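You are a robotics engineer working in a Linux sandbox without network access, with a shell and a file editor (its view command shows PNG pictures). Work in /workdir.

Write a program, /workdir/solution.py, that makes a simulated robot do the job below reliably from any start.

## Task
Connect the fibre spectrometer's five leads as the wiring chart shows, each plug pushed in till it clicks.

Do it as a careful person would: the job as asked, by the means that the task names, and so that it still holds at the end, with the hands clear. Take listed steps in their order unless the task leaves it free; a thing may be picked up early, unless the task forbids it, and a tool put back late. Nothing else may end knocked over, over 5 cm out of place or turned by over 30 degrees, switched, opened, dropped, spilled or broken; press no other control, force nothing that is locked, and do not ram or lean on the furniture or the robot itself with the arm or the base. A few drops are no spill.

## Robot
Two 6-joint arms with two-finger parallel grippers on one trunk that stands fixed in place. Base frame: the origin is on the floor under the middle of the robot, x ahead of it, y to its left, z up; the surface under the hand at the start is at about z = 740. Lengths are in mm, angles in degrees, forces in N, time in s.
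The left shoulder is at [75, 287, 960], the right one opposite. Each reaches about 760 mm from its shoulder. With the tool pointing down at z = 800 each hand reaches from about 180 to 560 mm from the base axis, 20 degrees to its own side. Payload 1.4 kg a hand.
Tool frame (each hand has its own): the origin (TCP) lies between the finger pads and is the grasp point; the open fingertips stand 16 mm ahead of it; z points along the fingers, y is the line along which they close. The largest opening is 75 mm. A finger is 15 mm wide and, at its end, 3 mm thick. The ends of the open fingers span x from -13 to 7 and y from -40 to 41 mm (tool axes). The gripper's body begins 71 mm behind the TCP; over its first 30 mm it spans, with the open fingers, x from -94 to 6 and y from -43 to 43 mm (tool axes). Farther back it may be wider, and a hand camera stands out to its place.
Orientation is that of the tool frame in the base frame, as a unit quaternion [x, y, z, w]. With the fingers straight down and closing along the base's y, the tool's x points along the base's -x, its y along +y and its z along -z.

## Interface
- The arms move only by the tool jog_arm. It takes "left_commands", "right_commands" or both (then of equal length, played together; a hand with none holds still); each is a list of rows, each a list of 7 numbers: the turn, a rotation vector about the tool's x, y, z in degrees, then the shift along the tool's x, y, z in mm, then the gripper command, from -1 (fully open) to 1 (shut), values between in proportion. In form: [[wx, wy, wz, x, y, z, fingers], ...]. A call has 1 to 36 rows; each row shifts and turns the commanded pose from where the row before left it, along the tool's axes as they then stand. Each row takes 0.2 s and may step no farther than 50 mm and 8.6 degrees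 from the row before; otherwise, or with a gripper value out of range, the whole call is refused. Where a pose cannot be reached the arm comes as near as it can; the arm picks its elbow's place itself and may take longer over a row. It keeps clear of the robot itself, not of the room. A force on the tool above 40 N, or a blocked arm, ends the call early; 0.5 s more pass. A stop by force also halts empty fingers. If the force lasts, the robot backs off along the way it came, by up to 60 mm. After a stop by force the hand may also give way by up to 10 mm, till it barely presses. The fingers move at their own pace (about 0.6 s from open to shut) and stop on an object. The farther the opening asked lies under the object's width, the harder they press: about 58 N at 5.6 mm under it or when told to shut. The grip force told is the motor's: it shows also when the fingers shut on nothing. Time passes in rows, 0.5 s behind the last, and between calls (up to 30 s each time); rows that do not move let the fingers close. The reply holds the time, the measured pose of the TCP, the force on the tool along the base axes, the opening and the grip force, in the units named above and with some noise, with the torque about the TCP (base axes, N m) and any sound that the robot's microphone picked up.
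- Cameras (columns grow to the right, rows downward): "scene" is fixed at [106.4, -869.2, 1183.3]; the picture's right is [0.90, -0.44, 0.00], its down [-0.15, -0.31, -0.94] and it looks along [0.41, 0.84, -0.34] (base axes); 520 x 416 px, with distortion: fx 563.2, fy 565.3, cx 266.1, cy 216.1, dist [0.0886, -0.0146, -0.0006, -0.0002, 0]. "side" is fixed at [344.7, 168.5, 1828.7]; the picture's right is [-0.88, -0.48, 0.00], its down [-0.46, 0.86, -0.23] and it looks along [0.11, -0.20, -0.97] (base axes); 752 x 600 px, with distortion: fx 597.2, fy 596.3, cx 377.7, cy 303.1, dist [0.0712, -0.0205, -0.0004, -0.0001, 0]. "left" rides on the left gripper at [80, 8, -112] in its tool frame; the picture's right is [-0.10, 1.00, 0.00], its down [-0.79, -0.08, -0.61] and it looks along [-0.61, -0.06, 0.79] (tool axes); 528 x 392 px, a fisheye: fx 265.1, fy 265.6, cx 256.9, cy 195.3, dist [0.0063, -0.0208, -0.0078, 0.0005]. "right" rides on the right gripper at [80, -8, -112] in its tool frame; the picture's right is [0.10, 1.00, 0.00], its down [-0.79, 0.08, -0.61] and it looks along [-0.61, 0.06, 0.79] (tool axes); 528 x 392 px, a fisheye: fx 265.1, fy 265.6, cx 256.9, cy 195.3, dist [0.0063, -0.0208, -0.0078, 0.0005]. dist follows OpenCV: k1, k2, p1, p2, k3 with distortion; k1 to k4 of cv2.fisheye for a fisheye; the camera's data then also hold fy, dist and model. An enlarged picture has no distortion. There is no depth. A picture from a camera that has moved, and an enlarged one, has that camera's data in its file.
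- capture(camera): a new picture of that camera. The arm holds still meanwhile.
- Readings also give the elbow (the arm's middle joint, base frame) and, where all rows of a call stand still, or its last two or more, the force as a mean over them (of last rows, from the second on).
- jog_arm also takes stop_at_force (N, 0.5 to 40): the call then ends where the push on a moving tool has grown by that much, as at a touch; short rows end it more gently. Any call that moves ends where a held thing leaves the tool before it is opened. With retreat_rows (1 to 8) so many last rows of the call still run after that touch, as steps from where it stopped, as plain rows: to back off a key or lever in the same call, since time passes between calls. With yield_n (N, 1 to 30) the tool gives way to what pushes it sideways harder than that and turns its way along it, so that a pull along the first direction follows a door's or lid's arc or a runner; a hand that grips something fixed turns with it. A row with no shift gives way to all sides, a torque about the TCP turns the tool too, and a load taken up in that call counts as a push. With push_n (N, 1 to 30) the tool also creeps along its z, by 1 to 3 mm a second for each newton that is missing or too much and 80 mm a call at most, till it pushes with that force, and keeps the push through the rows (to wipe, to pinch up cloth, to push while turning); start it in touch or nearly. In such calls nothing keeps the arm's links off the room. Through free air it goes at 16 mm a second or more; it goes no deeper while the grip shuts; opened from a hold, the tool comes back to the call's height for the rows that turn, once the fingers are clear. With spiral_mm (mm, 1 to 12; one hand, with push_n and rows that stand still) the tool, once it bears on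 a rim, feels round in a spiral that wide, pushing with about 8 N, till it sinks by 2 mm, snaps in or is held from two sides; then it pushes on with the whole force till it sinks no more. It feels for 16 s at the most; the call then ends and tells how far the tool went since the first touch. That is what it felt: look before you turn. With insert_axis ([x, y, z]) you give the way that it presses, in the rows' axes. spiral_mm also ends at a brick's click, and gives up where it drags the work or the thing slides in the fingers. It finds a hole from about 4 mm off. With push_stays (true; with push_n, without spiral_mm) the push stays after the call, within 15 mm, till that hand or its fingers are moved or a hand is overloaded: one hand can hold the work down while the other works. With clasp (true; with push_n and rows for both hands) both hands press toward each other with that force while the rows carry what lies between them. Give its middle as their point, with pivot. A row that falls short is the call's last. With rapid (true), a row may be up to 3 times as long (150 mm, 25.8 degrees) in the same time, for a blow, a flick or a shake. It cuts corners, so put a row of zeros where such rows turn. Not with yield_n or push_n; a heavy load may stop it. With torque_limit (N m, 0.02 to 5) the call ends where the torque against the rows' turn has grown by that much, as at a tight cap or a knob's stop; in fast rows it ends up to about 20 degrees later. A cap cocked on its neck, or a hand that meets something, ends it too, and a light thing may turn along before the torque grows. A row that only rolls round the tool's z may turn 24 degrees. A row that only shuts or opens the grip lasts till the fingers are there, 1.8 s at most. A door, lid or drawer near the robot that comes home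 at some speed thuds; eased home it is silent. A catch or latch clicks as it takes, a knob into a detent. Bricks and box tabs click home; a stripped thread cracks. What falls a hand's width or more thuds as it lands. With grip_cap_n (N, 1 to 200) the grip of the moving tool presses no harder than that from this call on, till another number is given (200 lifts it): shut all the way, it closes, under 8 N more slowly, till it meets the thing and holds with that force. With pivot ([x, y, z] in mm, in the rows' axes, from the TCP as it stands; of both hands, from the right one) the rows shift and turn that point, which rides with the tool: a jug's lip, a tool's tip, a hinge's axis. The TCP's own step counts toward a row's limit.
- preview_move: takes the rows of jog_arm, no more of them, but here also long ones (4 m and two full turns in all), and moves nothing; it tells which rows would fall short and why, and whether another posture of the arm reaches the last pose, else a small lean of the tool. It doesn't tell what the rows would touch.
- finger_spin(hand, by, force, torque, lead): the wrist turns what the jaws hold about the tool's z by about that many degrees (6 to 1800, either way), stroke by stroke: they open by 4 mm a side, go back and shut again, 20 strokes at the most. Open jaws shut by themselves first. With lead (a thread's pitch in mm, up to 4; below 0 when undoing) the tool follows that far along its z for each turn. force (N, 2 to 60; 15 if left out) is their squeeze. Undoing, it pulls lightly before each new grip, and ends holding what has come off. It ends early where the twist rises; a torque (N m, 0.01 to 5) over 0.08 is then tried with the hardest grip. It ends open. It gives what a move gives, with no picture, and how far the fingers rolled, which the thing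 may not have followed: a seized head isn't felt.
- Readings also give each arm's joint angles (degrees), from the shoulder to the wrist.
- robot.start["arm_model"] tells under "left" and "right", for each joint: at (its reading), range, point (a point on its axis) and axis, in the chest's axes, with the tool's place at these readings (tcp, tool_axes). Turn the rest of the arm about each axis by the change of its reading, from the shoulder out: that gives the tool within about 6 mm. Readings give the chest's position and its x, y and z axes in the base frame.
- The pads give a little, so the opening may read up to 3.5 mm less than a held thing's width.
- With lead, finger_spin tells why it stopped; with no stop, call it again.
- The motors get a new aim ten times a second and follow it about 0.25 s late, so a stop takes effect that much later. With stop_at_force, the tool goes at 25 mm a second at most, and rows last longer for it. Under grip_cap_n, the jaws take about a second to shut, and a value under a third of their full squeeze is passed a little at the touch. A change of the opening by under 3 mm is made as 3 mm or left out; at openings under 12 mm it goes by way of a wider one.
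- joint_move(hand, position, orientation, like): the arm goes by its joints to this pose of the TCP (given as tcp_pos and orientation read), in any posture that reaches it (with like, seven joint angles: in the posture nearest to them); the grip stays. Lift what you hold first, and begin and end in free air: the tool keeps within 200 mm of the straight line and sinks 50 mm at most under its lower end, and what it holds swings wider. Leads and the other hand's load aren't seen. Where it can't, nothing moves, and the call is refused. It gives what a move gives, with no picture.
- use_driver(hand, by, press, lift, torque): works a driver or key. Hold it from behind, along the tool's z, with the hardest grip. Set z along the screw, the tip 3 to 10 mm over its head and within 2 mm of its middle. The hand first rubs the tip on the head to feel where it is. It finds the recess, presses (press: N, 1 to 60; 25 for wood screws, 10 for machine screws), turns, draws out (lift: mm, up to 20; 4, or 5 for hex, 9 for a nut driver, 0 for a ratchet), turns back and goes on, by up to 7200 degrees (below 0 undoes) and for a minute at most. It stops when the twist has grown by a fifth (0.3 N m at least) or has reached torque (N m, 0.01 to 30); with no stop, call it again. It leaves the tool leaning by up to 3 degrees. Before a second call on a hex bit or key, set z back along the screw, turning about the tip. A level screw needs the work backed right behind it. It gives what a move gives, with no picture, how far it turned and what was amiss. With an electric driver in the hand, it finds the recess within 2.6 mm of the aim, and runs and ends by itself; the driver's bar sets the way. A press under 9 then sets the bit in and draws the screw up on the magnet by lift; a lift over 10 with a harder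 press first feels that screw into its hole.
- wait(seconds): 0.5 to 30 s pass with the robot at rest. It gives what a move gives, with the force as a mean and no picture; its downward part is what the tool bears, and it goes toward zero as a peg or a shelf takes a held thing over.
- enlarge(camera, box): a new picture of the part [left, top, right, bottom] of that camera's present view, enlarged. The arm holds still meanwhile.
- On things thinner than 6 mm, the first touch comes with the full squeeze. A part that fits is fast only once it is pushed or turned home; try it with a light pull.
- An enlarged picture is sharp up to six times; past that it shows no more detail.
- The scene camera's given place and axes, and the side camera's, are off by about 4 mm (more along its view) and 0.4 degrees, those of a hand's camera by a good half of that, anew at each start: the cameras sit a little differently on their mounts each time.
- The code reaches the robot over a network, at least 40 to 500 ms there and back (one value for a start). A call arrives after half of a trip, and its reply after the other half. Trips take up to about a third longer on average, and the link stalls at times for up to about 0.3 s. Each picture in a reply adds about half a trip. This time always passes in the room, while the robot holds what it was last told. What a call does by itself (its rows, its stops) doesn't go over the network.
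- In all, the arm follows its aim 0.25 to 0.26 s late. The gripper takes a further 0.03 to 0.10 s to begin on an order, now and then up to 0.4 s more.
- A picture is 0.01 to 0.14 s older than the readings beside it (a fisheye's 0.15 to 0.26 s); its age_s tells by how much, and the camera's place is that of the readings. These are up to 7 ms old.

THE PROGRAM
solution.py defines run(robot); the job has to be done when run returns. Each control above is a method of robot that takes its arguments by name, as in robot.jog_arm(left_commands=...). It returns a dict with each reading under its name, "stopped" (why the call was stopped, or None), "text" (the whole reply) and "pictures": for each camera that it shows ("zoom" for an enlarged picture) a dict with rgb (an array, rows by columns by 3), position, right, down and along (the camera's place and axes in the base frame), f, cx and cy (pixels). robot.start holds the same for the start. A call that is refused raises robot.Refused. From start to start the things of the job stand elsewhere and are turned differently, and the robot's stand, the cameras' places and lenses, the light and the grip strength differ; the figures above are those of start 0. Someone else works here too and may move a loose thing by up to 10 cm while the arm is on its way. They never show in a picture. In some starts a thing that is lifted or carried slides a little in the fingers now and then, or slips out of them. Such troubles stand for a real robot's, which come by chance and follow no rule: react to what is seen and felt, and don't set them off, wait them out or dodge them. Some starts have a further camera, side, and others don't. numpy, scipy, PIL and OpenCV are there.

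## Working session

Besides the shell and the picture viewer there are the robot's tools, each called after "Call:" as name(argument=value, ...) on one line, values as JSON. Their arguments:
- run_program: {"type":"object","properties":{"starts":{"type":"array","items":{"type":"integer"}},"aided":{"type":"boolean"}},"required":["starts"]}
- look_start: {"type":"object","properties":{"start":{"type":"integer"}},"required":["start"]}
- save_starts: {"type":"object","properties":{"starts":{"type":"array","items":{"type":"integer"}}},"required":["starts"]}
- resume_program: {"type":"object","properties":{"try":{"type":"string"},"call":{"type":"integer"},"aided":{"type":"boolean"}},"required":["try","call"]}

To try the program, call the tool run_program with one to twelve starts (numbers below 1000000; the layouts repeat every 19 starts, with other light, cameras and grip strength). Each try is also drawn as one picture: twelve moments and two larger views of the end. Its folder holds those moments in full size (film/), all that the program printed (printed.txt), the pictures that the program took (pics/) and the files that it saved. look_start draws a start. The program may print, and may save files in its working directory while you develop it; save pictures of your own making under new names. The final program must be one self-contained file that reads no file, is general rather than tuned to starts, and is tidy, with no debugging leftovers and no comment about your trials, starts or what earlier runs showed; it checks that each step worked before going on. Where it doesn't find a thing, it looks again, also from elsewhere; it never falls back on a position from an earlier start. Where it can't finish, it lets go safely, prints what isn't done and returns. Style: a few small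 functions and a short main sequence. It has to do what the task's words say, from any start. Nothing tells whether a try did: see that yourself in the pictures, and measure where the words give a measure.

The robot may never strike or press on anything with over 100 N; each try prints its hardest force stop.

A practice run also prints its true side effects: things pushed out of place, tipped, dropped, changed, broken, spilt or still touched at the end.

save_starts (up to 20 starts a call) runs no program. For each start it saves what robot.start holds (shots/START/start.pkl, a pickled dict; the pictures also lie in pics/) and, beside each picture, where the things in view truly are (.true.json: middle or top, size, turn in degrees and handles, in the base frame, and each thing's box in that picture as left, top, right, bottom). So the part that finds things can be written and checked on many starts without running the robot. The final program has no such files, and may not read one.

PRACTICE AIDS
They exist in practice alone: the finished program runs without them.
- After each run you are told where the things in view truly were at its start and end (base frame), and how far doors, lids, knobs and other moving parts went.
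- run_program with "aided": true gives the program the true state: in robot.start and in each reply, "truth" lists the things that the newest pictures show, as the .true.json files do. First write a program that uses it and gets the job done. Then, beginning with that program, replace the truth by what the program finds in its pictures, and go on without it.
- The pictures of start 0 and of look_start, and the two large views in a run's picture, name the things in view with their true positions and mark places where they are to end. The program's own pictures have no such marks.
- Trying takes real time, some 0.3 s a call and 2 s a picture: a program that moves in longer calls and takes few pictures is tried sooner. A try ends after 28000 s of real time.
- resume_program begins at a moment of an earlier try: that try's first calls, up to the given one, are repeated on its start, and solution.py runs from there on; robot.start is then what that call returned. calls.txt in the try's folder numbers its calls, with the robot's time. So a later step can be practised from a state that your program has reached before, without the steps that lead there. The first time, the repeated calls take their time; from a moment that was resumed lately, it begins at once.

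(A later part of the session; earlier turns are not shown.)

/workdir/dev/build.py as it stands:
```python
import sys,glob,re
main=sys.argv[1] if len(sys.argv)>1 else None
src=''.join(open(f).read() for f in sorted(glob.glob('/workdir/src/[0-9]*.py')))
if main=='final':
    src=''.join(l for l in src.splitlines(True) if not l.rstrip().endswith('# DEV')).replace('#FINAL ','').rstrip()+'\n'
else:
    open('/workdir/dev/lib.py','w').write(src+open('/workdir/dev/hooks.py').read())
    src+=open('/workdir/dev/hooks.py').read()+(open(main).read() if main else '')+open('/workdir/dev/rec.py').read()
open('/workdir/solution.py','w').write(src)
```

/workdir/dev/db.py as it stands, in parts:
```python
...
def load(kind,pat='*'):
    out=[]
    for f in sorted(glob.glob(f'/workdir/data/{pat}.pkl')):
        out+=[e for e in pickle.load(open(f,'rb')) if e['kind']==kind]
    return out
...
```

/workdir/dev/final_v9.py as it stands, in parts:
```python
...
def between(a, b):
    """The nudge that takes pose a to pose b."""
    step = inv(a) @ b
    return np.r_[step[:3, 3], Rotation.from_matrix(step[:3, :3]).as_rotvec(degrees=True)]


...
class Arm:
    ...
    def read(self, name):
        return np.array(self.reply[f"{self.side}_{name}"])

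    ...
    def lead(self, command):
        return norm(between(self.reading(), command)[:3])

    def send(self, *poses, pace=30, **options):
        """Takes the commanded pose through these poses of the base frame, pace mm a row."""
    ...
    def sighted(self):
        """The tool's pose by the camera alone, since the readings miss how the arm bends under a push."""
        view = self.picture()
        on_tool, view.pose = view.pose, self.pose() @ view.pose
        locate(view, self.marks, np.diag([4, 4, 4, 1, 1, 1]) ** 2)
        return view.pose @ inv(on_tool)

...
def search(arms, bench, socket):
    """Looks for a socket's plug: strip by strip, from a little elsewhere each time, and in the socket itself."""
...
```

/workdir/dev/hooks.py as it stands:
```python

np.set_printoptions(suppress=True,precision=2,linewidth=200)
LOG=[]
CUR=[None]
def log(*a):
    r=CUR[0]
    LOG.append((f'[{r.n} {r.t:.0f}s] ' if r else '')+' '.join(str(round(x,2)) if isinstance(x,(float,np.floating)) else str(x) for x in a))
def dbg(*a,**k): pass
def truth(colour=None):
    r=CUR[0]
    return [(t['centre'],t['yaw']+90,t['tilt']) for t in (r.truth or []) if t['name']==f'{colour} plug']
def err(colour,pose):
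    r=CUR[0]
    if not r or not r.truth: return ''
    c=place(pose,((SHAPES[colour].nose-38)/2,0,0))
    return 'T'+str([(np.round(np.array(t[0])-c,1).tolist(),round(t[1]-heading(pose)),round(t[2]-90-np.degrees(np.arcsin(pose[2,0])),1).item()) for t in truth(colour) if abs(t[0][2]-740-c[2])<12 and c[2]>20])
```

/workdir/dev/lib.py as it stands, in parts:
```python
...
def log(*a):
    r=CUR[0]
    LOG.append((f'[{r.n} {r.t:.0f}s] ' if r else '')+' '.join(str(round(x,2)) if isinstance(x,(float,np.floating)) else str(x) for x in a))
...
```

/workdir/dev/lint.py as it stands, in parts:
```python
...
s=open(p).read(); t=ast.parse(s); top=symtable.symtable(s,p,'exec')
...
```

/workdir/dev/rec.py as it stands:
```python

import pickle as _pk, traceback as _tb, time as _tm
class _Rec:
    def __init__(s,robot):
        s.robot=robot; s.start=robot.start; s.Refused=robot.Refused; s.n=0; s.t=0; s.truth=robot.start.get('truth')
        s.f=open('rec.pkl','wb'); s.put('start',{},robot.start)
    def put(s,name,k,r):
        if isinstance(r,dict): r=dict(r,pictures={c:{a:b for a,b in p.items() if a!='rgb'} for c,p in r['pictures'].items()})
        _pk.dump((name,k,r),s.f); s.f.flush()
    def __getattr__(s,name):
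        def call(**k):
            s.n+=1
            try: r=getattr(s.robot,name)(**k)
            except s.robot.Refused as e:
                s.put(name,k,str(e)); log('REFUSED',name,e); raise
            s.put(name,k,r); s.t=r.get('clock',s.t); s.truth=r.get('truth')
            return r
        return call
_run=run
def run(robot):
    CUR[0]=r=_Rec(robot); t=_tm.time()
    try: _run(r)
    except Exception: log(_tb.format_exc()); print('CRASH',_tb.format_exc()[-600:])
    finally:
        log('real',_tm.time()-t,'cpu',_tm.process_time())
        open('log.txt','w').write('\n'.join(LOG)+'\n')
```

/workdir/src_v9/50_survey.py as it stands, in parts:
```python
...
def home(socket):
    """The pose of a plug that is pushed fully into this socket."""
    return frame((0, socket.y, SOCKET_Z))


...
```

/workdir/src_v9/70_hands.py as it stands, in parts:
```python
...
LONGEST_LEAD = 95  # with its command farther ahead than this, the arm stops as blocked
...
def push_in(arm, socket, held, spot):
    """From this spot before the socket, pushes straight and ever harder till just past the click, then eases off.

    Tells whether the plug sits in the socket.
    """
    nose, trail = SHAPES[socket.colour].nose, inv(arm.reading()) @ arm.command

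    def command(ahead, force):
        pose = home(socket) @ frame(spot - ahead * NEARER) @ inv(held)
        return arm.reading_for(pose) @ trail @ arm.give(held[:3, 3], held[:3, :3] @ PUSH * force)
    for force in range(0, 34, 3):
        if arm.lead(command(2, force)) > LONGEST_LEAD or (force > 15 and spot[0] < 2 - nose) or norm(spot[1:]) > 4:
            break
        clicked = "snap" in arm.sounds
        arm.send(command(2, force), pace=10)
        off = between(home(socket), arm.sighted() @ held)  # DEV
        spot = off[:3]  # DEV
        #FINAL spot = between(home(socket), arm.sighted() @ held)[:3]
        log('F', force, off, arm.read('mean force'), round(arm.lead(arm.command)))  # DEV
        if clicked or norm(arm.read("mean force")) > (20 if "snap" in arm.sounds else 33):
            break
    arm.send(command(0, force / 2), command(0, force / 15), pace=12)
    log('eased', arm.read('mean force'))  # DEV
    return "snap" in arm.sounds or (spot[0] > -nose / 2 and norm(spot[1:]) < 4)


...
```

Call:
resume_program(try="042_start199", call=401)

```text
start 199: the program ran to its end; ended at 556 s after 0 calls; force stops 0; side effects: fs green lead b is still touched; picture: runs/045_start199/film.png
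truly, at the start (base frame, mm): power lead middle [344.0, 453.0, 743.0]; black plug middle [472.0, 450.0, 746.0], turned -113.0 degrees; black plug middle [433.0, 362.0, 746.0], turned -113.0 degrees; fibre lead middle [357.0, 199.0, 743.0]; orange plug middle [461.0, 275.0, 746.0], turned -75.0 degrees; orange plug middle [485.0, 182.0, 746.0], turned -75.0 degrees; shutter lead middle [370.0, 63.0, 743.0]; green plug middle [495.0, 92.0, 746.0], turned -99.0 degrees; green plug middle [480.0, -2.0, 746.0], turned -99.0 degrees; fibre lead middle [351.0, -114.0, 743.0]; blue plug middle [462.0, -47.0, 746.0], turned -81.0 degrees; blue plug middle [477.0, -142.0, 746.0], turned -81.0 degrees; data lead middle [267.0, -142.0, 741.0]; red plug middle [381.0, -85.0, 747.0], turned -86.0 degrees; red plug middle [388.0, -181.0, 746.0], turned -86.0 degrees
truly, at the end (base frame, mm): power lead middle [344.0, 453.0, 743.0]; black plug middle [472.0, 450.0, 746.0], turned -113.0 degrees; black plug middle [433.0, 362.0, 746.0], turned -113.0 degrees; fibre lead middle [342.0, 220.0, 743.0]; orange plug middle [461.0, 275.0, 746.0], turned -75.0 degrees; orange plug middle [457.0, 213.0, 746.0], turned -76.0 degrees; shutter lead middle [405.0, 17.0, 750.0]; green plug middle [495.0, 92.0, 746.0], turned -97.0 degrees; green plug middle [542.0, -65.0, 780.0], turned -90.0 degrees; fibre lead middle [325.0, -42.0, 743.0]; blue plug middle [435.0, 68.0, 746.0], turned -58.0 degrees; blue plug middle [443.0, -111.0, 746.0], turned -91.0 degrees; data lead middle [426.0, -235.0, 758.0]; red plug middle [540.0, -175.0, 780.0], turned -90.0 degrees; red plug middle [540.0, -285.0, 780.0], turned -90.0 degrees; wiring chart middle [821.0, 19.0, 916.0], turned -95.0 degrees
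clock: 556.3
left_tcp_pos: [300.0, 479.7, 970.3]
left_orientation: [-0.003, 0.977, 0.001, 0.214]
left_ft_force: [-1.0, 0.3, -0.2]
left_mean force: [-0.1, 0.39, 0.0]
left_wrist_torque: [-0.01, -0.01, -0.02]
left_finger_gap: 75.1
left_gripper_force: 0.1
left_joint angles: [-40.4, -4.3, 0.0, 111.2, 53.7, 74.4, -37.4]
left_elbow: [60.0, 299.9, 1223.0]
right_tcp_pos: [544.0, -70.8, 791.7]
right_orientation: [-0.011, 0.923, -0.001, 0.385]
right_ft_force: [-25.2, 2.7, 8.8]
right_mean force: [-25.89, 2.01, 8.31]
right_wrist_torque: [-0.05, -0.12, -0.13]
right_finger_gap: 16.0
right_gripper_force: 58.0
right_joint angles: [30.0, 45.1, 0.0, 95.5, -1.9, 110.4, 20.8]
right_elbow: [239.2, -197.2, 1146.0]
right joints allow a turn about the tool's z of: [90.0, -140.0]
chest position: [-0.7, 0.1, 960.2]
chest axes: [[1.0, 0.0, 0.0008], [0.0, 1.0, 0.0], [-0.0008, 0.0, 1.0]]
```

Call:
resume_program(try="042_start199", call=403)

```text
start 199: the program ran to its end; ended at 559 s after 0 calls; force stops 0; side effects: fs green lead b is still touched; picture: runs/046_start199/film.png
truly, at the start (base frame, mm): power lead middle [344.0, 453.0, 743.0]; black plug middle [472.0, 450.0, 746.0], turned -113.0 degrees; black plug middle [433.0, 362.0, 746.0], turned -113.0 degrees; fibre lead middle [357.0, 199.0, 743.0]; orange plug middle [461.0, 275.0, 746.0], turned -75.0 degrees; orange plug middle [485.0, 182.0, 746.0], turned -75.0 degrees; shutter lead middle [370.0, 63.0, 743.0]; green plug middle [495.0, 92.0, 746.0], turned -99.0 degrees; green plug middle [480.0, -2.0, 746.0], turned -99.0 degrees; fibre lead middle [351.0, -114.0, 743.0]; blue plug middle [462.0, -47.0, 746.0], turned -81.0 degrees; blue plug middle [477.0, -142.0, 746.0], turned -81.0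 degrees; data lead middle [267.0, -142.0, 741.0]; red plug middle [381.0, -85.0, 747.0], turned -86.0 degrees; red plug middle [388.0, -181.0, 746.0], turned -86.0 degrees
truly, at the end (base frame, mm): power lead middle [344.0, 453.0, 743.0]; black plug middle [472.0, 450.0, 746.0], turned -113.0 degrees; black plug middle [433.0, 362.0, 746.0], turned -113.0 degrees; fibre lead middle [342.0, 220.0, 743.0]; orange plug middle [461.0, 275.0, 746.0], turned -75.0 degrees; orange plug middle [457.0, 213.0, 746.0], turned -76.0 degrees; shutter lead middle [405.0, 17.0, 750.0]; green plug middle [495.0, 92.0, 746.0], turned -97.0 degrees; green plug middle [542.0, -65.0, 780.0], turned -90.0 degrees; fibre lead middle [325.0, -42.0, 743.0]; blue plug middle [435.0, 68.0, 746.0], turned -58.0 degrees; blue plug middle [443.0, -111.0, 746.0], turned -91.0 degrees; data lead middle [426.0, -235.0, 758.0]; red plug middle [540.0, -175.0, 780.0], turned -90.0 degrees; red plug middle [540.0, -285.0, 780.0], turned -90.0 degrees; wiring chart middle [821.0, 19.0, 916.0], turned -95.0 degrees
clock: 558.7
left_tcp_pos: [300.0, 479.7, 970.3]
left_orientation: [-0.003, 0.977, 0.001, 0.214]
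left_ft_force: [-1.0, 0.3, -0.2]
left_mean force: [-0.1, 0.39, 0.0]
left_wrist_torque: [-0.01, -0.01, -0.02]
left_finger_gap: 75.1
left_gripper_force: 0.1
left_joint angles: [-40.4, -4.3, 0.0, 111.2, 53.7, 74.4, -37.4]
left_elbow: [60.0, 299.9, 1223.0]
right_tcp_pos: [544.8, -71.0, 792.1]
right_orientation: [-0.011, 0.924, 0.0, 0.383]
right_ft_force: [-32.3, -0.2, 9.4]
right_mean force: [-33.95, -1.36, 8.72]
right_wrist_torque: [0.04, -0.19, -0.12]
right_finger_gap: 16.0
right_gripper_force: 58.0
right_joint angles: [29.9, 45.2, 0.0, 94.9, -1.2, 110.2, 20.9]
right_elbow: [240.2, -197.2, 1146.0]
right joints allow a turn about the tool's z of: [90.0, -140.0]
chest position: [-0.8, 0.1, 960.2]
chest axes: [[1.0, 0.0, 0.0009], [0.0, 1.0, 0.0], [-0.0009, 0.0, 1.0]]
```

Call:
resume_program(try="042_start199", call=405)

```text
start 199: the program ran to its end; ended at 562 s after 0 calls; force stops 0; side effects: fs green lead b is still touched; picture: runs/047_start199/film.png
truly, at the start (base frame, mm): power lead middle [344.0, 453.0, 743.0]; black plug middle [472.0, 450.0, 746.0], turned -113.0 degrees; black plug middle [433.0, 362.0, 746.0], turned -113.0 degrees; fibre lead middle [357.0, 199.0, 743.0]; orange plug middle [461.0, 275.0, 746.0], turned -75.0 degrees; orange plug middle [485.0, 182.0, 746.0], turned -75.0 degrees; shutter lead middle [370.0, 63.0, 743.0]; green plug middle [495.0, 92.0, 746.0], turned -99.0 degrees; green plug middle [480.0, -2.0, 746.0], turned -99.0 degrees; fibre lead middle [351.0, -114.0, 743.0]; blue plug middle [462.0, -47.0, 746.0], turned -81.0 degrees; blue plug middle [477.0, -142.0, 746.0], turned -81.0 degrees; data lead middle [267.0, -142.0, 741.0]; red plug middle [381.0, -85.0, 747.0], turned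 -86.0 degrees; red plug middle [388.0, -181.0, 746.0], turned -86.0 degrees
truly, at the end (base frame, mm): power lead middle [344.0, 453.0, 743.0]; black plug middle [472.0, 450.0, 746.0], turned -113.0 degrees; black plug middle [433.0, 362.0, 746.0], turned -113.0 degrees; fibre lead middle [342.0, 220.0, 743.0]; orange plug middle [461.0, 275.0, 746.0], turned -75.0 degrees; orange plug middle [457.0, 213.0, 746.0], turned -76.0 degrees; shutter lead middle [405.0, 16.0, 750.0]; green plug middle [495.0, 92.0, 746.0], turned -97.0 degrees; green plug middle [542.0, -65.0, 780.0], turned -90.0 degrees; fibre lead middle [325.0, -42.0, 743.0]; blue plug middle [435.0, 68.0, 746.0], turned -58.0 degrees; blue plug middle [443.0, -111.0, 746.0], turned -91.0 degrees; data lead middle [426.0, -235.0, 758.0]; red plug middle [540.0, -175.0, 780.0], turned -90.0 degrees; red plug middle [540.0, -285.0, 780.0], turned -90.0 degrees; wiring chart middle [821.0, 19.0, 916.0], turned -95.0 degrees
clock: 562.3
left_tcp_pos: [300.0, 479.7, 970.3]
left_orientation: [-0.003, 0.977, 0.001, 0.214]
left_ft_force: [-1.0, 0.3, -0.2]
left_mean force: [-0.08, 0.41, 0.01]
left_wrist_torque: [-0.01, -0.01, -0.02]
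left_finger_gap: 75.1
left_gripper_force: 0.1
left_joint angles: [-40.4, -4.3, 0.0, 111.2, 53.7, 74.4, -37.4]
left_elbow: [60.0, 299.9, 1223.0]
right_tcp_pos: [538.8, -67.9, 789.7]
right_orientation: [-0.018, 0.925, 0.004, 0.379]
right_ft_force: [-3.5, 0.1, 3.3]
right_mean force: [-4.25, -0.67, 3.16]
right_wrist_torque: [0.05, -0.07, -0.03]
right_finger_gap: 16.0
right_gripper_force: 58.0
right_joint angles: [30.3, 44.8, 0.0, 96.1, -1.8, 109.7, 20.8]
right_elbow: [238.2, -196.2, 1147.0]
right joints allow a turn about the tool's z of: [100.0, -140.0]
chest position: [-0.1, -0.1, 960.0]
chest axes: [[1.0, 0.0, 0.0002], [0.0, 1.0, 0.0], [-0.0002, 0.0, 1.0]]
```

```bash
cd /workdir && cat > solution.py <<'EOF'
def run(robot):
    skip = ("left_", "chest", "right_j", "right_e", "right_o", "right_w", "right j", "right_g", "right_fi")
    print([line for line in robot.start["text"].splitlines() if not line.startswith(skip)], robot.start.get("heard"))
EOF
grep -h -a '!!' runs/03*_start*/log.txt runs/02[5-9]_start*/log.txt 2>/dev/null | sed -E 's/^[^!]*!! //; s/[0-9]+(\.[0-9]+)?/N/g' | sort | uniq -c | sort -rn | head -20
```

```text
    359 snap None
      2 pop None
      1 None stopped in row N (left hand): the force on the tool passed its limit at N N (the readings are from after the stop); the commanded pose is now the measured one
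```

Call:
resume_program(try="042_start199", call=399)

```text
start 199: the program ran to its end; ended at 554 s after 0 calls; force stops 0; side effects: fs green lead b is still touched; picture: runs/048_start199/film.png
truly, at the start (base frame, mm): power lead middle [344.0, 453.0, 743.0]; black plug middle [472.0, 450.0, 746.0], turned -113.0 degrees; black plug middle [433.0, 362.0, 746.0], turned -113.0 degrees; fibre lead middle [357.0, 199.0, 743.0]; orange plug middle [461.0, 275.0, 746.0], turned -75.0 degrees; orange plug middle [485.0, 182.0, 746.0], turned -75.0 degrees; shutter lead middle [370.0, 63.0, 743.0]; green plug middle [495.0, 92.0, 746.0], turned -99.0 degrees; green plug middle [480.0, -2.0, 746.0], turned -99.0 degrees; fibre lead middle [351.0, -114.0, 743.0]; blue plug middle [462.0, -47.0, 746.0], turned -81.0 degrees; blue plug middle [477.0, -142.0, 746.0], turned -81.0 degrees; data lead middle [267.0, -142.0, 741.0]; red plug middle [381.0, -85.0, 747.0], turned -86.0 degrees; red plug middle [388.0, -181.0, 746.0], turned -86.0 degrees
truly, at the end (base frame, mm): power lead middle [344.0, 453.0, 743.0]; black plug middle [472.0, 450.0, 746.0], turned -113.0 degrees; black plug middle [433.0, 362.0, 746.0], turned -113.0 degrees; fibre lead middle [342.0, 220.0, 743.0]; orange plug middle [461.0, 275.0, 746.0], turned -75.0 degrees; orange plug middle [457.0, 213.0, 746.0], turned -76.0 degrees; shutter lead middle [405.0, 17.0, 750.0]; green plug middle [495.0, 92.0, 746.0], turned -97.0 degrees; green plug middle [542.0, -65.0, 780.0], turned -90.0 degrees; fibre lead middle [325.0, -42.0, 743.0]; blue plug middle [435.0, 68.0, 746.0], turned -58.0 degrees; blue plug middle [443.0, -111.0, 746.0], turned -91.0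 degrees; data lead middle [426.0, -235.0, 758.0]; red plug middle [540.0, -175.0, 780.0], turned -90.0 degrees; red plug middle [540.0, -285.0, 780.0], turned -90.0 degrees; wiring chart middle [821.0, 19.0, 916.0], turned -95.0 degrees
['clock: 553.9', 'right_tcp_pos: [543.1, -70.0, 791.4]', 'right_ft_force: [-23.0, 0.7, 7.7]', 'right_mean force: [-23.88, -0.12, 7.18]'] None
```

Call:
resume_program(try="042_start199", call=400)

```text
start 199: the program ran to its end; ended at 554 s after 0 calls; force stops 0; side effects: fs green lead b is still touched; picture: runs/049_start199/film.png
truly, at the start (base frame, mm): power lead middle [344.0, 453.0, 743.0]; black plug middle [472.0, 450.0, 746.0], turned -113.0 degrees; black plug middle [433.0, 362.0, 746.0], turned -113.0 degrees; fibre lead middle [357.0, 199.0, 743.0]; orange plug middle [461.0, 275.0, 746.0], turned -75.0 degrees; orange plug middle [485.0, 182.0, 746.0], turned -75.0 degrees; shutter lead middle [370.0, 63.0, 743.0]; green plug middle [495.0, 92.0, 746.0], turned -99.0 degrees; green plug middle [480.0, -2.0, 746.0], turned -99.0 degrees; fibre lead middle [351.0, -114.0, 743.0]; blue plug middle [462.0, -47.0, 746.0], turned -81.0 degrees; blue plug middle [477.0, -142.0, 746.0], turned -81.0 degrees; data lead middle [267.0, -142.0, 741.0]; red plug middle [381.0, -85.0, 747.0], turned -86.0 degrees; red plug middle [388.0, -181.0, 746.0], turned -86.0 degrees
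truly, at the end (base frame, mm): power lead middle [344.0, 453.0, 743.0]; black plug middle [472.0, 450.0, 746.0], turned -113.0 degrees; black plug middle [433.0, 362.0, 746.0], turned -113.0 degrees; fibre lead middle [342.0, 220.0, 743.0]; orange plug middle [461.0, 275.0, 746.0], turned -75.0 degrees; orange plug middle [457.0, 213.0, 746.0], turned -76.0 degrees; shutter lead middle [405.0, 17.0, 750.0]; green plug middle [495.0, 92.0, 746.0], turned -97.0 degrees; green plug middle [542.0, -65.0, 780.0], turned -90.0 degrees; fibre lead middle [325.0, -42.0, 743.0]; blue plug middle [435.0, 68.0, 746.0], turned -58.0 degrees; blue plug middle [443.0, -111.0, 746.0], turned -91.0 degrees; data lead middle [426.0, -235.0, 758.0]; red plug middle [540.0, -175.0, 780.0], turned -90.0 degrees; red plug middle [540.0, -285.0, 780.0], turned -90.0 degrees; wiring chart middle [821.0, 19.0, 916.0], turned -95.0 degrees
['taken'] None
```

Call:
resume_program(try="042_start199", call=397)

```text
start 199: the program ran to its end; ended at 551 s after 0 calls; force stops 0; side effects: fs green lead b is still touched; picture: runs/050_start199/film.png
truly, at the start (base frame, mm): power lead middle [344.0, 453.0, 743.0]; black plug middle [472.0, 450.0, 746.0], turned -113.0 degrees; black plug middle [433.0, 362.0, 746.0], turned -113.0 degrees; fibre lead middle [357.0, 199.0, 743.0]; orange plug middle [461.0, 275.0, 746.0], turned -75.0 degrees; orange plug middle [485.0, 182.0, 746.0], turned -75.0 degrees; shutter lead middle [370.0, 63.0, 743.0]; green plug middle [495.0, 92.0, 746.0], turned -99.0 degrees; green plug middle [480.0, -2.0, 746.0], turned -99.0 degrees; fibre lead middle [351.0, -114.0, 743.0]; blue plug middle [462.0, -47.0, 746.0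], turned -81.0 degrees; blue plug middle [477.0, -142.0, 746.0], turned -81.0 degrees; data lead middle [267.0, -142.0, 741.0]; red plug middle [381.0, -85.0, 747.0], turned -86.0 degrees; red plug middle [388.0, -181.0, 746.0], turned -86.0 degrees
truly, at the end (base frame, mm): power lead middle [344.0, 453.0, 743.0]; black plug middle [472.0, 450.0, 746.0], turned -113.0 degrees; black plug middle [433.0, 362.0, 746.0], turned -113.0 degrees; fibre lead middle [342.0, 220.0, 743.0]; orange plug middle [461.0, 275.0, 746.0], turned -75.0 degrees; orange plug middle [457.0, 213.0, 746.0], turned -76.0 degrees; shutter lead middle [404.0, 17.0, 750.0]; green plug middle [495.0, 92.0, 746.0], turned -97.0 degrees; green plug middle [541.0, -65.0, 780.0], turned -90.0 degrees; fibre lead middle [325.0, -42.0, 743.0]; blue plug middle [435.0, 68.0, 746.0], turned -58.0 degrees; blue plug middle [443.0, -111.0, 746.0], turned -91.0 degrees; data lead middle [426.0, -235.0, 758.0]; red plug middle [540.0, -175.0, 780.0], turned -90.0 degrees; red plug middle [540.0, -285.0, 780.0], turned -90.0 degrees; wiring chart middle [821.0, 19.0, 916.0], turned -95.0 degrees
['clock: 551.3', 'right_tcp_pos: [540.3, -69.3, 791.5]', 'right_ft_force: [-12.1, 1.3, 0.5]', 'right_mean force: [-14.5, 0.21, 1.22]'] None
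```

Call:
resume_program(try="042_start199", call=398)

```text
start 199: the program ran to its end; ended at 552 s after 0 calls; force stops 0; side effects: fs green lead b is still touched; picture: runs/051_start199/film.png
truly, at the start (base frame, mm): power lead middle [344.0, 453.0, 743.0]; black plug middle [472.0, 450.0, 746.0], turned -113.0 degrees; black plug middle [433.0, 362.0, 746.0], turned -113.0 degrees; fibre lead middle [357.0, 199.0, 743.0]; orange plug middle [461.0, 275.0, 746.0], turned -75.0 degrees; orange plug middle [485.0, 182.0, 746.0], turned -75.0 degrees; shutter lead middle [370.0, 63.0, 743.0]; green plug middle [495.0, 92.0, 746.0], turned -99.0 degrees; green plug middle [480.0, -2.0, 746.0], turned -99.0 degrees; fibre lead middle [351.0, -114.0, 743.0]; blue plug middle [462.0, -47.0, 746.0], turned -81.0 degrees; blue plug middle [477.0, -142.0, 746.0], turned -81.0 degrees; data lead middle [267.0, -142.0, 741.0]; red plug middle [381.0, -85.0, 747.0], turned -86.0 degrees; red plug middle [388.0, -181.0, 746.0], turned -86.0 degrees
truly, at the end (base frame, mm): power lead middle [344.0, 453.0, 743.0]; black plug middle [472.0, 450.0, 746.0], turned -113.0 degrees; black plug middle [433.0, 362.0, 746.0], turned -113.0 degrees; fibre lead middle [342.0, 220.0, 743.0]; orange plug middle [461.0, 275.0, 746.0], turned -75.0 degrees; orange plug middle [457.0, 213.0, 746.0], turned -76.0 degrees; shutter lead middle [405.0, 17.0, 750.0]; green plug middle [495.0, 92.0, 746.0], turned -97.0 degrees; green plug middle [542.0, -65.0, 780.0], turned -90.0 degrees; fibre lead middle [325.0, -42.0, 743.0]; blue plug middle [435.0, 68.0, 746.0], turned -58.0 degrees; blue plug middle [443.0, -111.0, 746.0], turned -91.0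 degrees; data lead middle [426.0, -235.0, 758.0]; red plug middle [540.0, -175.0, 780.0], turned -90.0 degrees; red plug middle [540.0, -285.0, 780.0], turned -90.0 degrees; wiring chart middle [821.0, 19.0, 916.0], turned -95.0 degrees
['taken'] snap
```

```bash
cd /workdir && cat > solution.py <<'EOF'
def run(robot):
    print(robot.start.get("heard"), robot.start.get("clock"))
    r = robot.capture(camera="right")
    print([k for k in r if not k.startswith(("left", "chest"))], r.get("heard"), r.get("clock"))
    for _ in range(2):
        r = robot.wait(seconds=0.5)
        print(r.get("heard"), r["clock"], r["right_mean force"], [l for l in r["text"].splitlines() if "snap" in l or "heard" in l])
EOF
```

```text
(no output)
```

Call:
resume_program(try="042_start199", call=397)

```text
start 199: the program ran to its end; ended at 555 s after 3 calls; force stops 0; side effects: fs green lead b is still touched; picture: runs/052_start199/film.png
truly, at the start (base frame, mm): power lead middle [344.0, 453.0, 743.0]; black plug middle [472.0, 450.0, 746.0], turned -113.0 degrees; black plug middle [433.0, 362.0, 746.0], turned -113.0 degrees; fibre lead middle [357.0, 199.0, 743.0]; orange plug middle [461.0, 275.0, 746.0], turned -75.0 degrees; orange plug middle [485.0, 182.0, 746.0], turned -75.0 degrees; shutter lead middle [370.0, 63.0, 743.0]; green plug middle [495.0, 92.0, 746.0], turned -99.0 degrees; green plug middle [480.0, -2.0, 746.0], turned -99.0 degrees; fibre lead middle [351.0, -114.0, 743.0]; blue plug middle [462.0, -47.0, 746.0], turned -81.0 degrees; blue plug middle [477.0, -142.0, 746.0], turned -81.0 degrees; data lead middle [267.0, -142.0, 741.0]; red plug middle [381.0, -85.0, 747.0], turned -86.0 degrees; red plug middle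 [388.0, -181.0, 746.0], turned -86.0 degrees
truly, at the end (base frame, mm): power lead middle [344.0, 453.0, 743.0]; black plug middle [472.0, 450.0, 746.0], turned -113.0 degrees; black plug middle [433.0, 362.0, 746.0], turned -113.0 degrees; fibre lead middle [342.0, 220.0, 743.0]; orange plug middle [461.0, 275.0, 746.0], turned -75.0 degrees; orange plug middle [457.0, 213.0, 746.0], turned -76.0 degrees; shutter lead middle [405.0, 17.0, 750.0]; green plug middle [495.0, 92.0, 746.0], turned -97.0 degrees; green plug middle [542.0, -65.0, 780.0], turned -90.0 degrees; fibre lead middle [325.0, -42.0, 743.0]; blue plug middle [435.0, 68.0, 746.0], turned -58.0 degrees; blue plug middle [443.0, -111.0, 746.0], turned -91.0 degrees; data lead middle [426.0, -235.0, 758.0]; red plug middle [540.0, -175.0, 780.0], turned -90.0 degrees; red plug middle [540.0, -285.0, 780.0], turned -90.0 degrees; wiring chart middle [821.0, 19.0, 916.0], turned -95.0 degrees
None 551.3
['stopped', 'text', 'taken', 'pictures'] None None
None 553.1 [-11.69, 0.61, -0.7] []
None 554.4 [-12.59, 0.18, 0.24] []
```

```bash
cd /workdir && python3 dev/build.py final && cmp solution.py dev/final_v9.py && echo restored; grep -a -m6 -A1 -B1 'snap' runs/040_start162/log.txt | head -12; python3 - <<'EOF'
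import glob,re,numpy as np
pre=[];at=[];rise=[];nos=[]
for f in sorted(glob.glob('/workdir/runs/0[2-4]*_start*/log.txt')):
    if int(f.split('/')[-2][:3])<24: continue
    seq=[];snap=None
    for l in open(f,errors='ignore'):
        if '!! snap' in l and snap is None: snap=len(seq)
        m=re.search(r'\bF (\d+) \[([^\]]*)\] \[([^\]]*)\]',l)
        if m:
            if m.group(1)=='0' and seq: seq=[];snap=None
            seq.append(np.linalg.norm([float(x) for x in m.group(3).replace(',',' ').split()]))
        if 'eased' in l:
            if snap is not None and 0<snap<len(seq): pre.append((max(seq[:snap]),f.split('/')[-2])); at.append(seq[snap])
            elif snap is None and len(seq)>7: nos.append((f.split('/')[-2],np.round(seq).astype(int).tolist()))
            rise+= [b-a for a,b in zip(seq,seq[1:]) if a>22]
            seq=[];snap=None
p=np.array([x for x,_ in pre]); print(len(p),np.percentile(p,[5,50,90,97,99,100]).round(1)); print(sorted(pre)[-6:])
print(np.percentile(at,[5,50,90,99,100]).round(1)); print(len(rise),np.percentile(rise,[5,50,90,99,100]).round(1))
for n in nos: print(n)
EOF
```

```text
restored
[227 253s] F 15 [-0.1   0.48 -0.02 -0.25 -0.65  0.24] [-12.33  -1.13  -1.52] 54
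[228 255s] !! snap None
[229 255s] F 18 [ 1.37  0.43 -0.04 -0.05 -0.74  0.37] [-19.21  -1.22   2.04] 66
--
[274 310s] F 12 [-2.36  0.58  0.1  -0.09  0.25  0.1 ] [-12.88  -0.35   1.98] 45
[275 312s] !! snap None
[276 312s] F 15 [ 0.51  0.58  0.08 -0.03 -0.14  0.21] [-11.79  -0.41  -2.51] 55
--
[322 368s] F 12 [-0.41  0.58  0.04 -0.21  0.22 -0.19] [-12.08  -0.77   1.25] 44
[323 370s] !! snap None
[324 370s] F 15 [ 1.43  0.57  0.   -0.04  0.34 -0.14] [-20.46  -0.16   5.31] 55
--
378 [ 9.8 14.8 19.8 21.6 22.2 28.6]
[(np.float64(21.964730820112504), '034_start115'), (np.float64(22.097612993262416), '032_start109'), (np.float64(22.646010686211376), '026_start77'), (np.float64(22.71969630078712), '032_start111'), (np.float64(24.9106904761791), '026_start91'), (np.float64(28.645839139393352), '034_start120')]
[10.5 16.  21.9 27.2 30.1]
52 [-6.4  4.   8.6 13.3 13.9]
('026_start76', [2, 5, 5, 12, 18, 20, 16, 27, 27, 33])
('026_start76', [14, 11, 15, 13, 21, 24, 27, 33, 32, 31, 35])
('026_start77', [2, 5, 6, 14, 17, 15, 22, 27, 32, 33])
('026_start77', [4, 4, 8, 13, 14, 19, 25, 29, 28])
('026_start78', [2, 4, 6, 10, 13, 16, 17, 19])
('026_start79', [2, 7, 7, 12, 18, 19, 19, 31])
('026_start81', [2, 9, 5, 12, 14, 18, 15, 24, 29])
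('026_start81', [12, 10, 17, 19, 21, 23, 29, 34])
('026_start82', [1, 3, 5, 7, 10, 15, 19, 16])
('026_start82', [2, 5, 6, 11, 12, 15, 17, 19])
('026_start85', [2, 3, 4, 6, 7, 11, 11, 15, 17])
('026_start91', [1, 6, 5, 8, 10, 13, 14, 13, 17])
('026_start94', [2, 6, 8, 7, 13, 16, 20, 23])
('026_start94', [0, 3, 8, 9, 14, 17, 18, 21])
('032_start106', [2, 4, 6, 11, 18, 15, 19, 22])
('032_start110', [2, 5, 8, 10, 16, 19, 18, 24, 28, 36])
('032_start110', [10, 10, 13, 23, 26, 26, 30, 37])
('032_start110', [2, 11, 17, 19, 22, 29, 32, 34])
('032_start99', [1, 6, 8, 14, 16, 15, 20, 27, 29])
```

```bash
cd /workdir && python3 - <<'EOF'
p='src/70_hands.py'; s=open(p).read()
old=s[s.index("    for force in range(0, 34, 3):"):s.index("    arm.send(command(0, force / 2)")]
new='''    force = 0
    while force < 34 and arm.lead(command(2, force)) < LONGEST_LEAD:
        if (force > 15 and spot[0] < 2 - nose) or norm(spot[1:]) > 4:
            break
        clicked = "snap" in arm.sounds
        arm.send(command(2, force), pace=10)
        off = between(home(socket), arm.sighted() @ held)  # DEV
        spot, felt = off[:3], norm(arm.read("mean force"))  # DEV
        #FINAL spot, felt = between(home(socket), arm.sighted() @ held)[:3], norm(arm.read("mean force"))
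        log('F', force, off, arm.read('mean force'), round(arm.lead(arm.command)))  # DEV
        if clicked or felt > (20 if "snap" in arm.sounds else 33):
            break
        force += 3 if felt < 25 else 1
'''
open(p,'w').write(s.replace(old,new))
EOF
python3 dev/build.py final && python3 dev/lint.py; diff dev/final_v9.py solution.py; python3 -c "import ast;ast.parse(open('solution.py').read())" && cat src/50_survey.py | sed -n 1,143p
```

```text
unused []
1202,1203c1202,1204
<     for force in range(0, 34, 3):
<         if arm.lead(command(2, force)) > LONGEST_LEAD or (force > 15 and spot[0] < 2 - nose) or norm(spot[1:]) > 4:
---
>     force = 0
>     while force < 34 and arm.lead(command(2, force)) < LONGEST_LEAD:
>         if (force > 15 and spot[0] < 2 - nose) or norm(spot[1:]) > 4:
1207,1208c1208,1209
<         spot = between(home(socket), arm.sighted() @ held)[:3]
<         if clicked or norm(arm.read("mean force")) > (20 if "snap" in arm.sounds else 33):
---
>         spot, felt = between(home(socket), arm.sighted() @ held)[:3], norm(arm.read("mean force"))
>         if clicked or felt > (20 if "snap" in arm.sounds else 33):
1209a1211
>         force += 3 if felt < 25 else 1
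# ---------------------------------------------------------------- getting the arms ready

def park(arm):
    rest = tool_pose((300, arm.sign * 480, BENCH_Z + 230), 25)
    if norm(between(arm.command, rest)) > 1:
        arm.send(rest)


def make_way(arms, arm):
    """Parks the other arm, so that this one has the bench to itself."""
    park(arms[arm is arms[0]])
    return arm


def calibrate(arm, unit, y):
    """Finds the row, learns the arm's errors and the lettering on this side, and measures the fingers' place."""
    arm.find_row(unit, y)
    middle, views, lettered = (unit.left + unit.right) / 2, [], []
    for x, out, z, lean, yaw in ((-45, -60, 170, 25, 0), (-45, 130, 170, 25, 10), (-95, 170, 110, 42, 0),
                                 (-95, 45, 110, 42, 0), (-95, -45, 110, 42, 0), (-95, -175, 110, 42, 0),
                                 (-160, -60, 70, 40, 25), (-160, 90, 70, 40, -25)):
        arm.hover((x, middle + arm.sign * out, z), lean, arm.sign * yaw)
        views.append(arm.look())
        if lean > 40:
            lettered.append(arm.look((0, middle + arm.sign * out, SOCKET_Z), 75))
    arm.relearn(lettered + views)
    for view in lettered:
        if locate(view, arm.marks[:2 * len(CHART)], Arm.PLAY[12:, 12:] / 10)[2] >= 2:
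            learn_lettering(view, arm.marks)
    arm.find_fingertips((x, middle + arm.sign * out, 190) for out in range(300, -150, -60) for x in (-190, -225))
    bench = [view.sample(lattice((-30, view.pose[1, 3], 0), RIGHT, NEARER, 200, 40, 4)) for view in views]
    white = np.median(bench, (0, 1, 2))
    arm.white = white / white.mean()
    log(arm.side, 'base', arm.base[:3, 3], arm.errors[:12], arm.seat[:3, 3], arm.white, len(arm.marks))  # DEV


# ---------------------------------------------------------------- what lies where

STRIP = 125  # the width of bench that shows between the open fingers


def home(socket):
    """The pose of a plug that is pushed fully into this socket."""
    return frame((0, socket.y, SOCKET_Z))


def seated(socket):
    return Plug(socket.colour, home(socket))


def middle(plug):
    return place(plug.pose, PLUG_MIDDLE)


def on_bench(plug):
    return plug.pose[2, 3] < SOCKET_Z / 2


def overlaid(plug, colour):
    return plug and plug._replace(under=plug.under | {colour})


class Bench:
    """The loose plugs that have been seen, and the sockets that are done."""

    def __init__(self):
        self.loose, self.done = [], set()
        self.setbacks, self.shifts, self.searches = Counter(), Counter(), 0

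    def open_sockets(self, colour=None):
        return [socket for socket in CHART if socket not in self.done and colour in (None, socket.colour)]

    def pairings(self):
        """The loose plug for each socket that has one: the left plug of a lead goes to the left socket."""
        pairs = {}
        for colour in SHAPES:
            plugs = sorted((plug for plug in self.loose if plug.colour == colour), key=lambda plug: -middle(plug)[1])
            sockets = self.open_sockets(colour)
            if len(plugs) == 1:
                sockets.sort(key=lambda socket: abs(socket.y - middle(plugs[0])[1]))
            pairs.update(zip(sockets, plugs))
        return pairs

    def missing(self):
        return [socket for socket in self.open_sockets() if socket not in self.pairings()]

    def charted(self):
        """The loose plugs in the order of the chart, with None where a socket has none."""
        return list(map(self.pairings().get, CHART))

    def besides(self, plug):
        return [other for other in self.loose if other is not plug]

    def take(self, plug):
        """Forgets a plug that has been moved. From now on its lead may lie on any other."""
        self.loose = [overlaid(other, plug.colour) for other in self.besides(plug)]

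    def note(self, plug):
        """Takes a sighting in, in place of older ones that it contradicts."""
        same = [old for old in self.loose if old.colour == plug.colour and norm(middle(old) - middle(plug)) > 10]
        others = [old for old in self.loose if old.colour != plug.colour]
        self.loose = others + [plug, *same][:len(self.open_sockets(plug.colour))]

    def survey(self, arm, y, lean=0):
        """Looks down between the fingers on a strip of the bench. Gives the plugs in it."""
        arm.opening = WIDE_OPEN
        arm.hover((-190 + 6 * lean, y, 200), lean)
        view, grid = arm.look(), lattice((-130, y, PLUG_HEIGHT / 2), RIGHT, NEARER, 2 * STRIP + 60, 360, 2)
        plugged = [view.pixels(place(home(socket), PLUG_MIDDLE)) for socket in self.done]

        def covered(point):
            return (abs(point[1] - y) < STRIP and point[0] < 25 and point[2] < SOCKET_Z - 10
                    and view.shows(point + 15 * NEARER) and not arm.hides(view.pixels(point))
                    and all(norm(view.pixels(point) - pixel) > 12 for pixel in plugged)
                    and not any(point[0] > -3 and unit.right - 2 < point[1] < unit.left + 2 for unit in UNITS))
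        for colour in filter(self.open_sockets, SHAPES):
            points = blobs(view, colour, grid)
            self.loose = [plug for plug in self.loose if plug.colour != colour or not covered(middle(plug))
                          or (norm(points - middle(plug), axis=1) < 10).any()]
            for point in islice(filter(covered, points), 4):
                pose, share = plug_on_bench(arm.look(point, 36), colour, point)
                log('seen', colour, point[:2], between(np.eye(4), pose), share, err(colour, pose))  # DEV
                if share > 0.53:
                    tail = trace_tail(view, colour, pose)
                    self.note(Plug(colour, pose, tail, colours_on(view, np.r_[[point], tail]) - {colour}))
        return [plug for plug in self.loose if covered(middle(plug))]

    def check(self, arm, socket):
        """Looks down on a socket. It stays done only if its plug is seen to be home."""
        for aside in (0, 25, -25):
            arm.hover((-40, socket.y + aside, 115), 22)
            arm.look()
            pose, share = plug_in_socket(arm.look(place(home(socket), PLUG_MIDDLE), 60), socket.colour, home(socket))
            log('check', socket.name, between(home(socket), pose), share)  # DEV
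            if socket not in self.done:
                break
            if share > 0.4 and pose[0, 3] > -2:
                return
        self.done.discard(socket)
        if share > 0.4:
            self.note(Plug(socket.colour, pose))
```

```bash
cd /workdir/dev && cat > pushes.py <<'EOF'
# pushes.py RUN : for each try of the final build, its pushes as (y of the camera, steps); * marks a second push
import json,glob,os,sys,re
for d in sorted(glob.glob(f'/workdir/runs/{sys.argv[1]}_start*')):
    fs=sorted((f for f in glob.glob(d+'/pics/*.json') if not os.path.basename(f).startswith('000')),key=lambda f:int(os.path.basename(f).split('_')[0]))
    calls=[l.split() for l in open(d+'/calls.txt')]
    P={int(c[0]):f for c,f in zip([c for c in calls if c[3] in('capture','enlarge')],fs)}
    s=''.join({'jog_arm':'j','wait':'w','enlarge':'E','preview_move':'p','capture':'C'}[c[3]] for c in calls)
    out=[]
    for m in re.finditer(r'(jC){2,}',s):
        a,b=(json.load(open(P[n]))['position'] for n in (m.start()+2,m.end()))
        second=s[m.start()-5:m.start()]=='jjjjj'
        out.append(f"{round(a[1])}:{len(m.group())//2}"+('^' if b[0]<a[0]-10 else '*' if second else ''))
    print(d.split('_start')[1],len(calls),calls[-1][1],' '.join(out))
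EOF
python3 pushes.py 042
```

```text
181 719 818.2 -240:6 -345:8 -185:8 -132:6 -38:7 127:7 32:7 184:8 239:8 345:9
182 815 806.6 242:7 352:8 -227:7 -343:8 32:6 186:8 130:9 129:9* -110:7 -168:7 -10:5
186 1048 1313.7 -279:7 -277:10* -338:7 -454:8 248:7 138:8 82:8 -116:8 39:7 -218:6 -58:7
190 752 987.6 -388:8 -173:7 88:7 300:9 196:9 143:7 -6:5 -78:7 -227:9 -282:8
191 717 793.3 293:7 397:6 236:8 83:6 180:8 31:6 -71:7 -126:6 -183:7 -291:8
192 773 991.9 -296:8 -190:8 183:9 31:6 -67:7 -136:7 87:6 239:8 294:8 400:7
195 773 1079.5 184:7 87:7 241:7 407:7 298:8 -75:7 23:6 -130:6 -185:8 -293:6
198 843 1373.9 195:8 -67:7 100:8 250:6 306:8 411:9 30:8 -125:8 -181:9 -181:10* -181:7^ -181:8 -295:6
199 916 1272.0 -299:8 -189:7 -79:9 -78:8* -77:6^ -79:8 41:6 -134:8 191:7 95:6 246:8 302:8 406:6
201 838 918.3 244:9 351:8 -228:6 -343:7 31:6 187:6 130:8 129:7* -111:9 -111:5* -170:6 -10:7
207 705 914.5 -170:6 -75:7 -227:9 90:7 -283:9 -391:7 200:7 -5:6 145:8 304:7
208 800 1206.2 199:9 304:9 -276:8 -385:9 -220:7 -165:5 90:10 88:9* -71:6 -7:7 143:6
```

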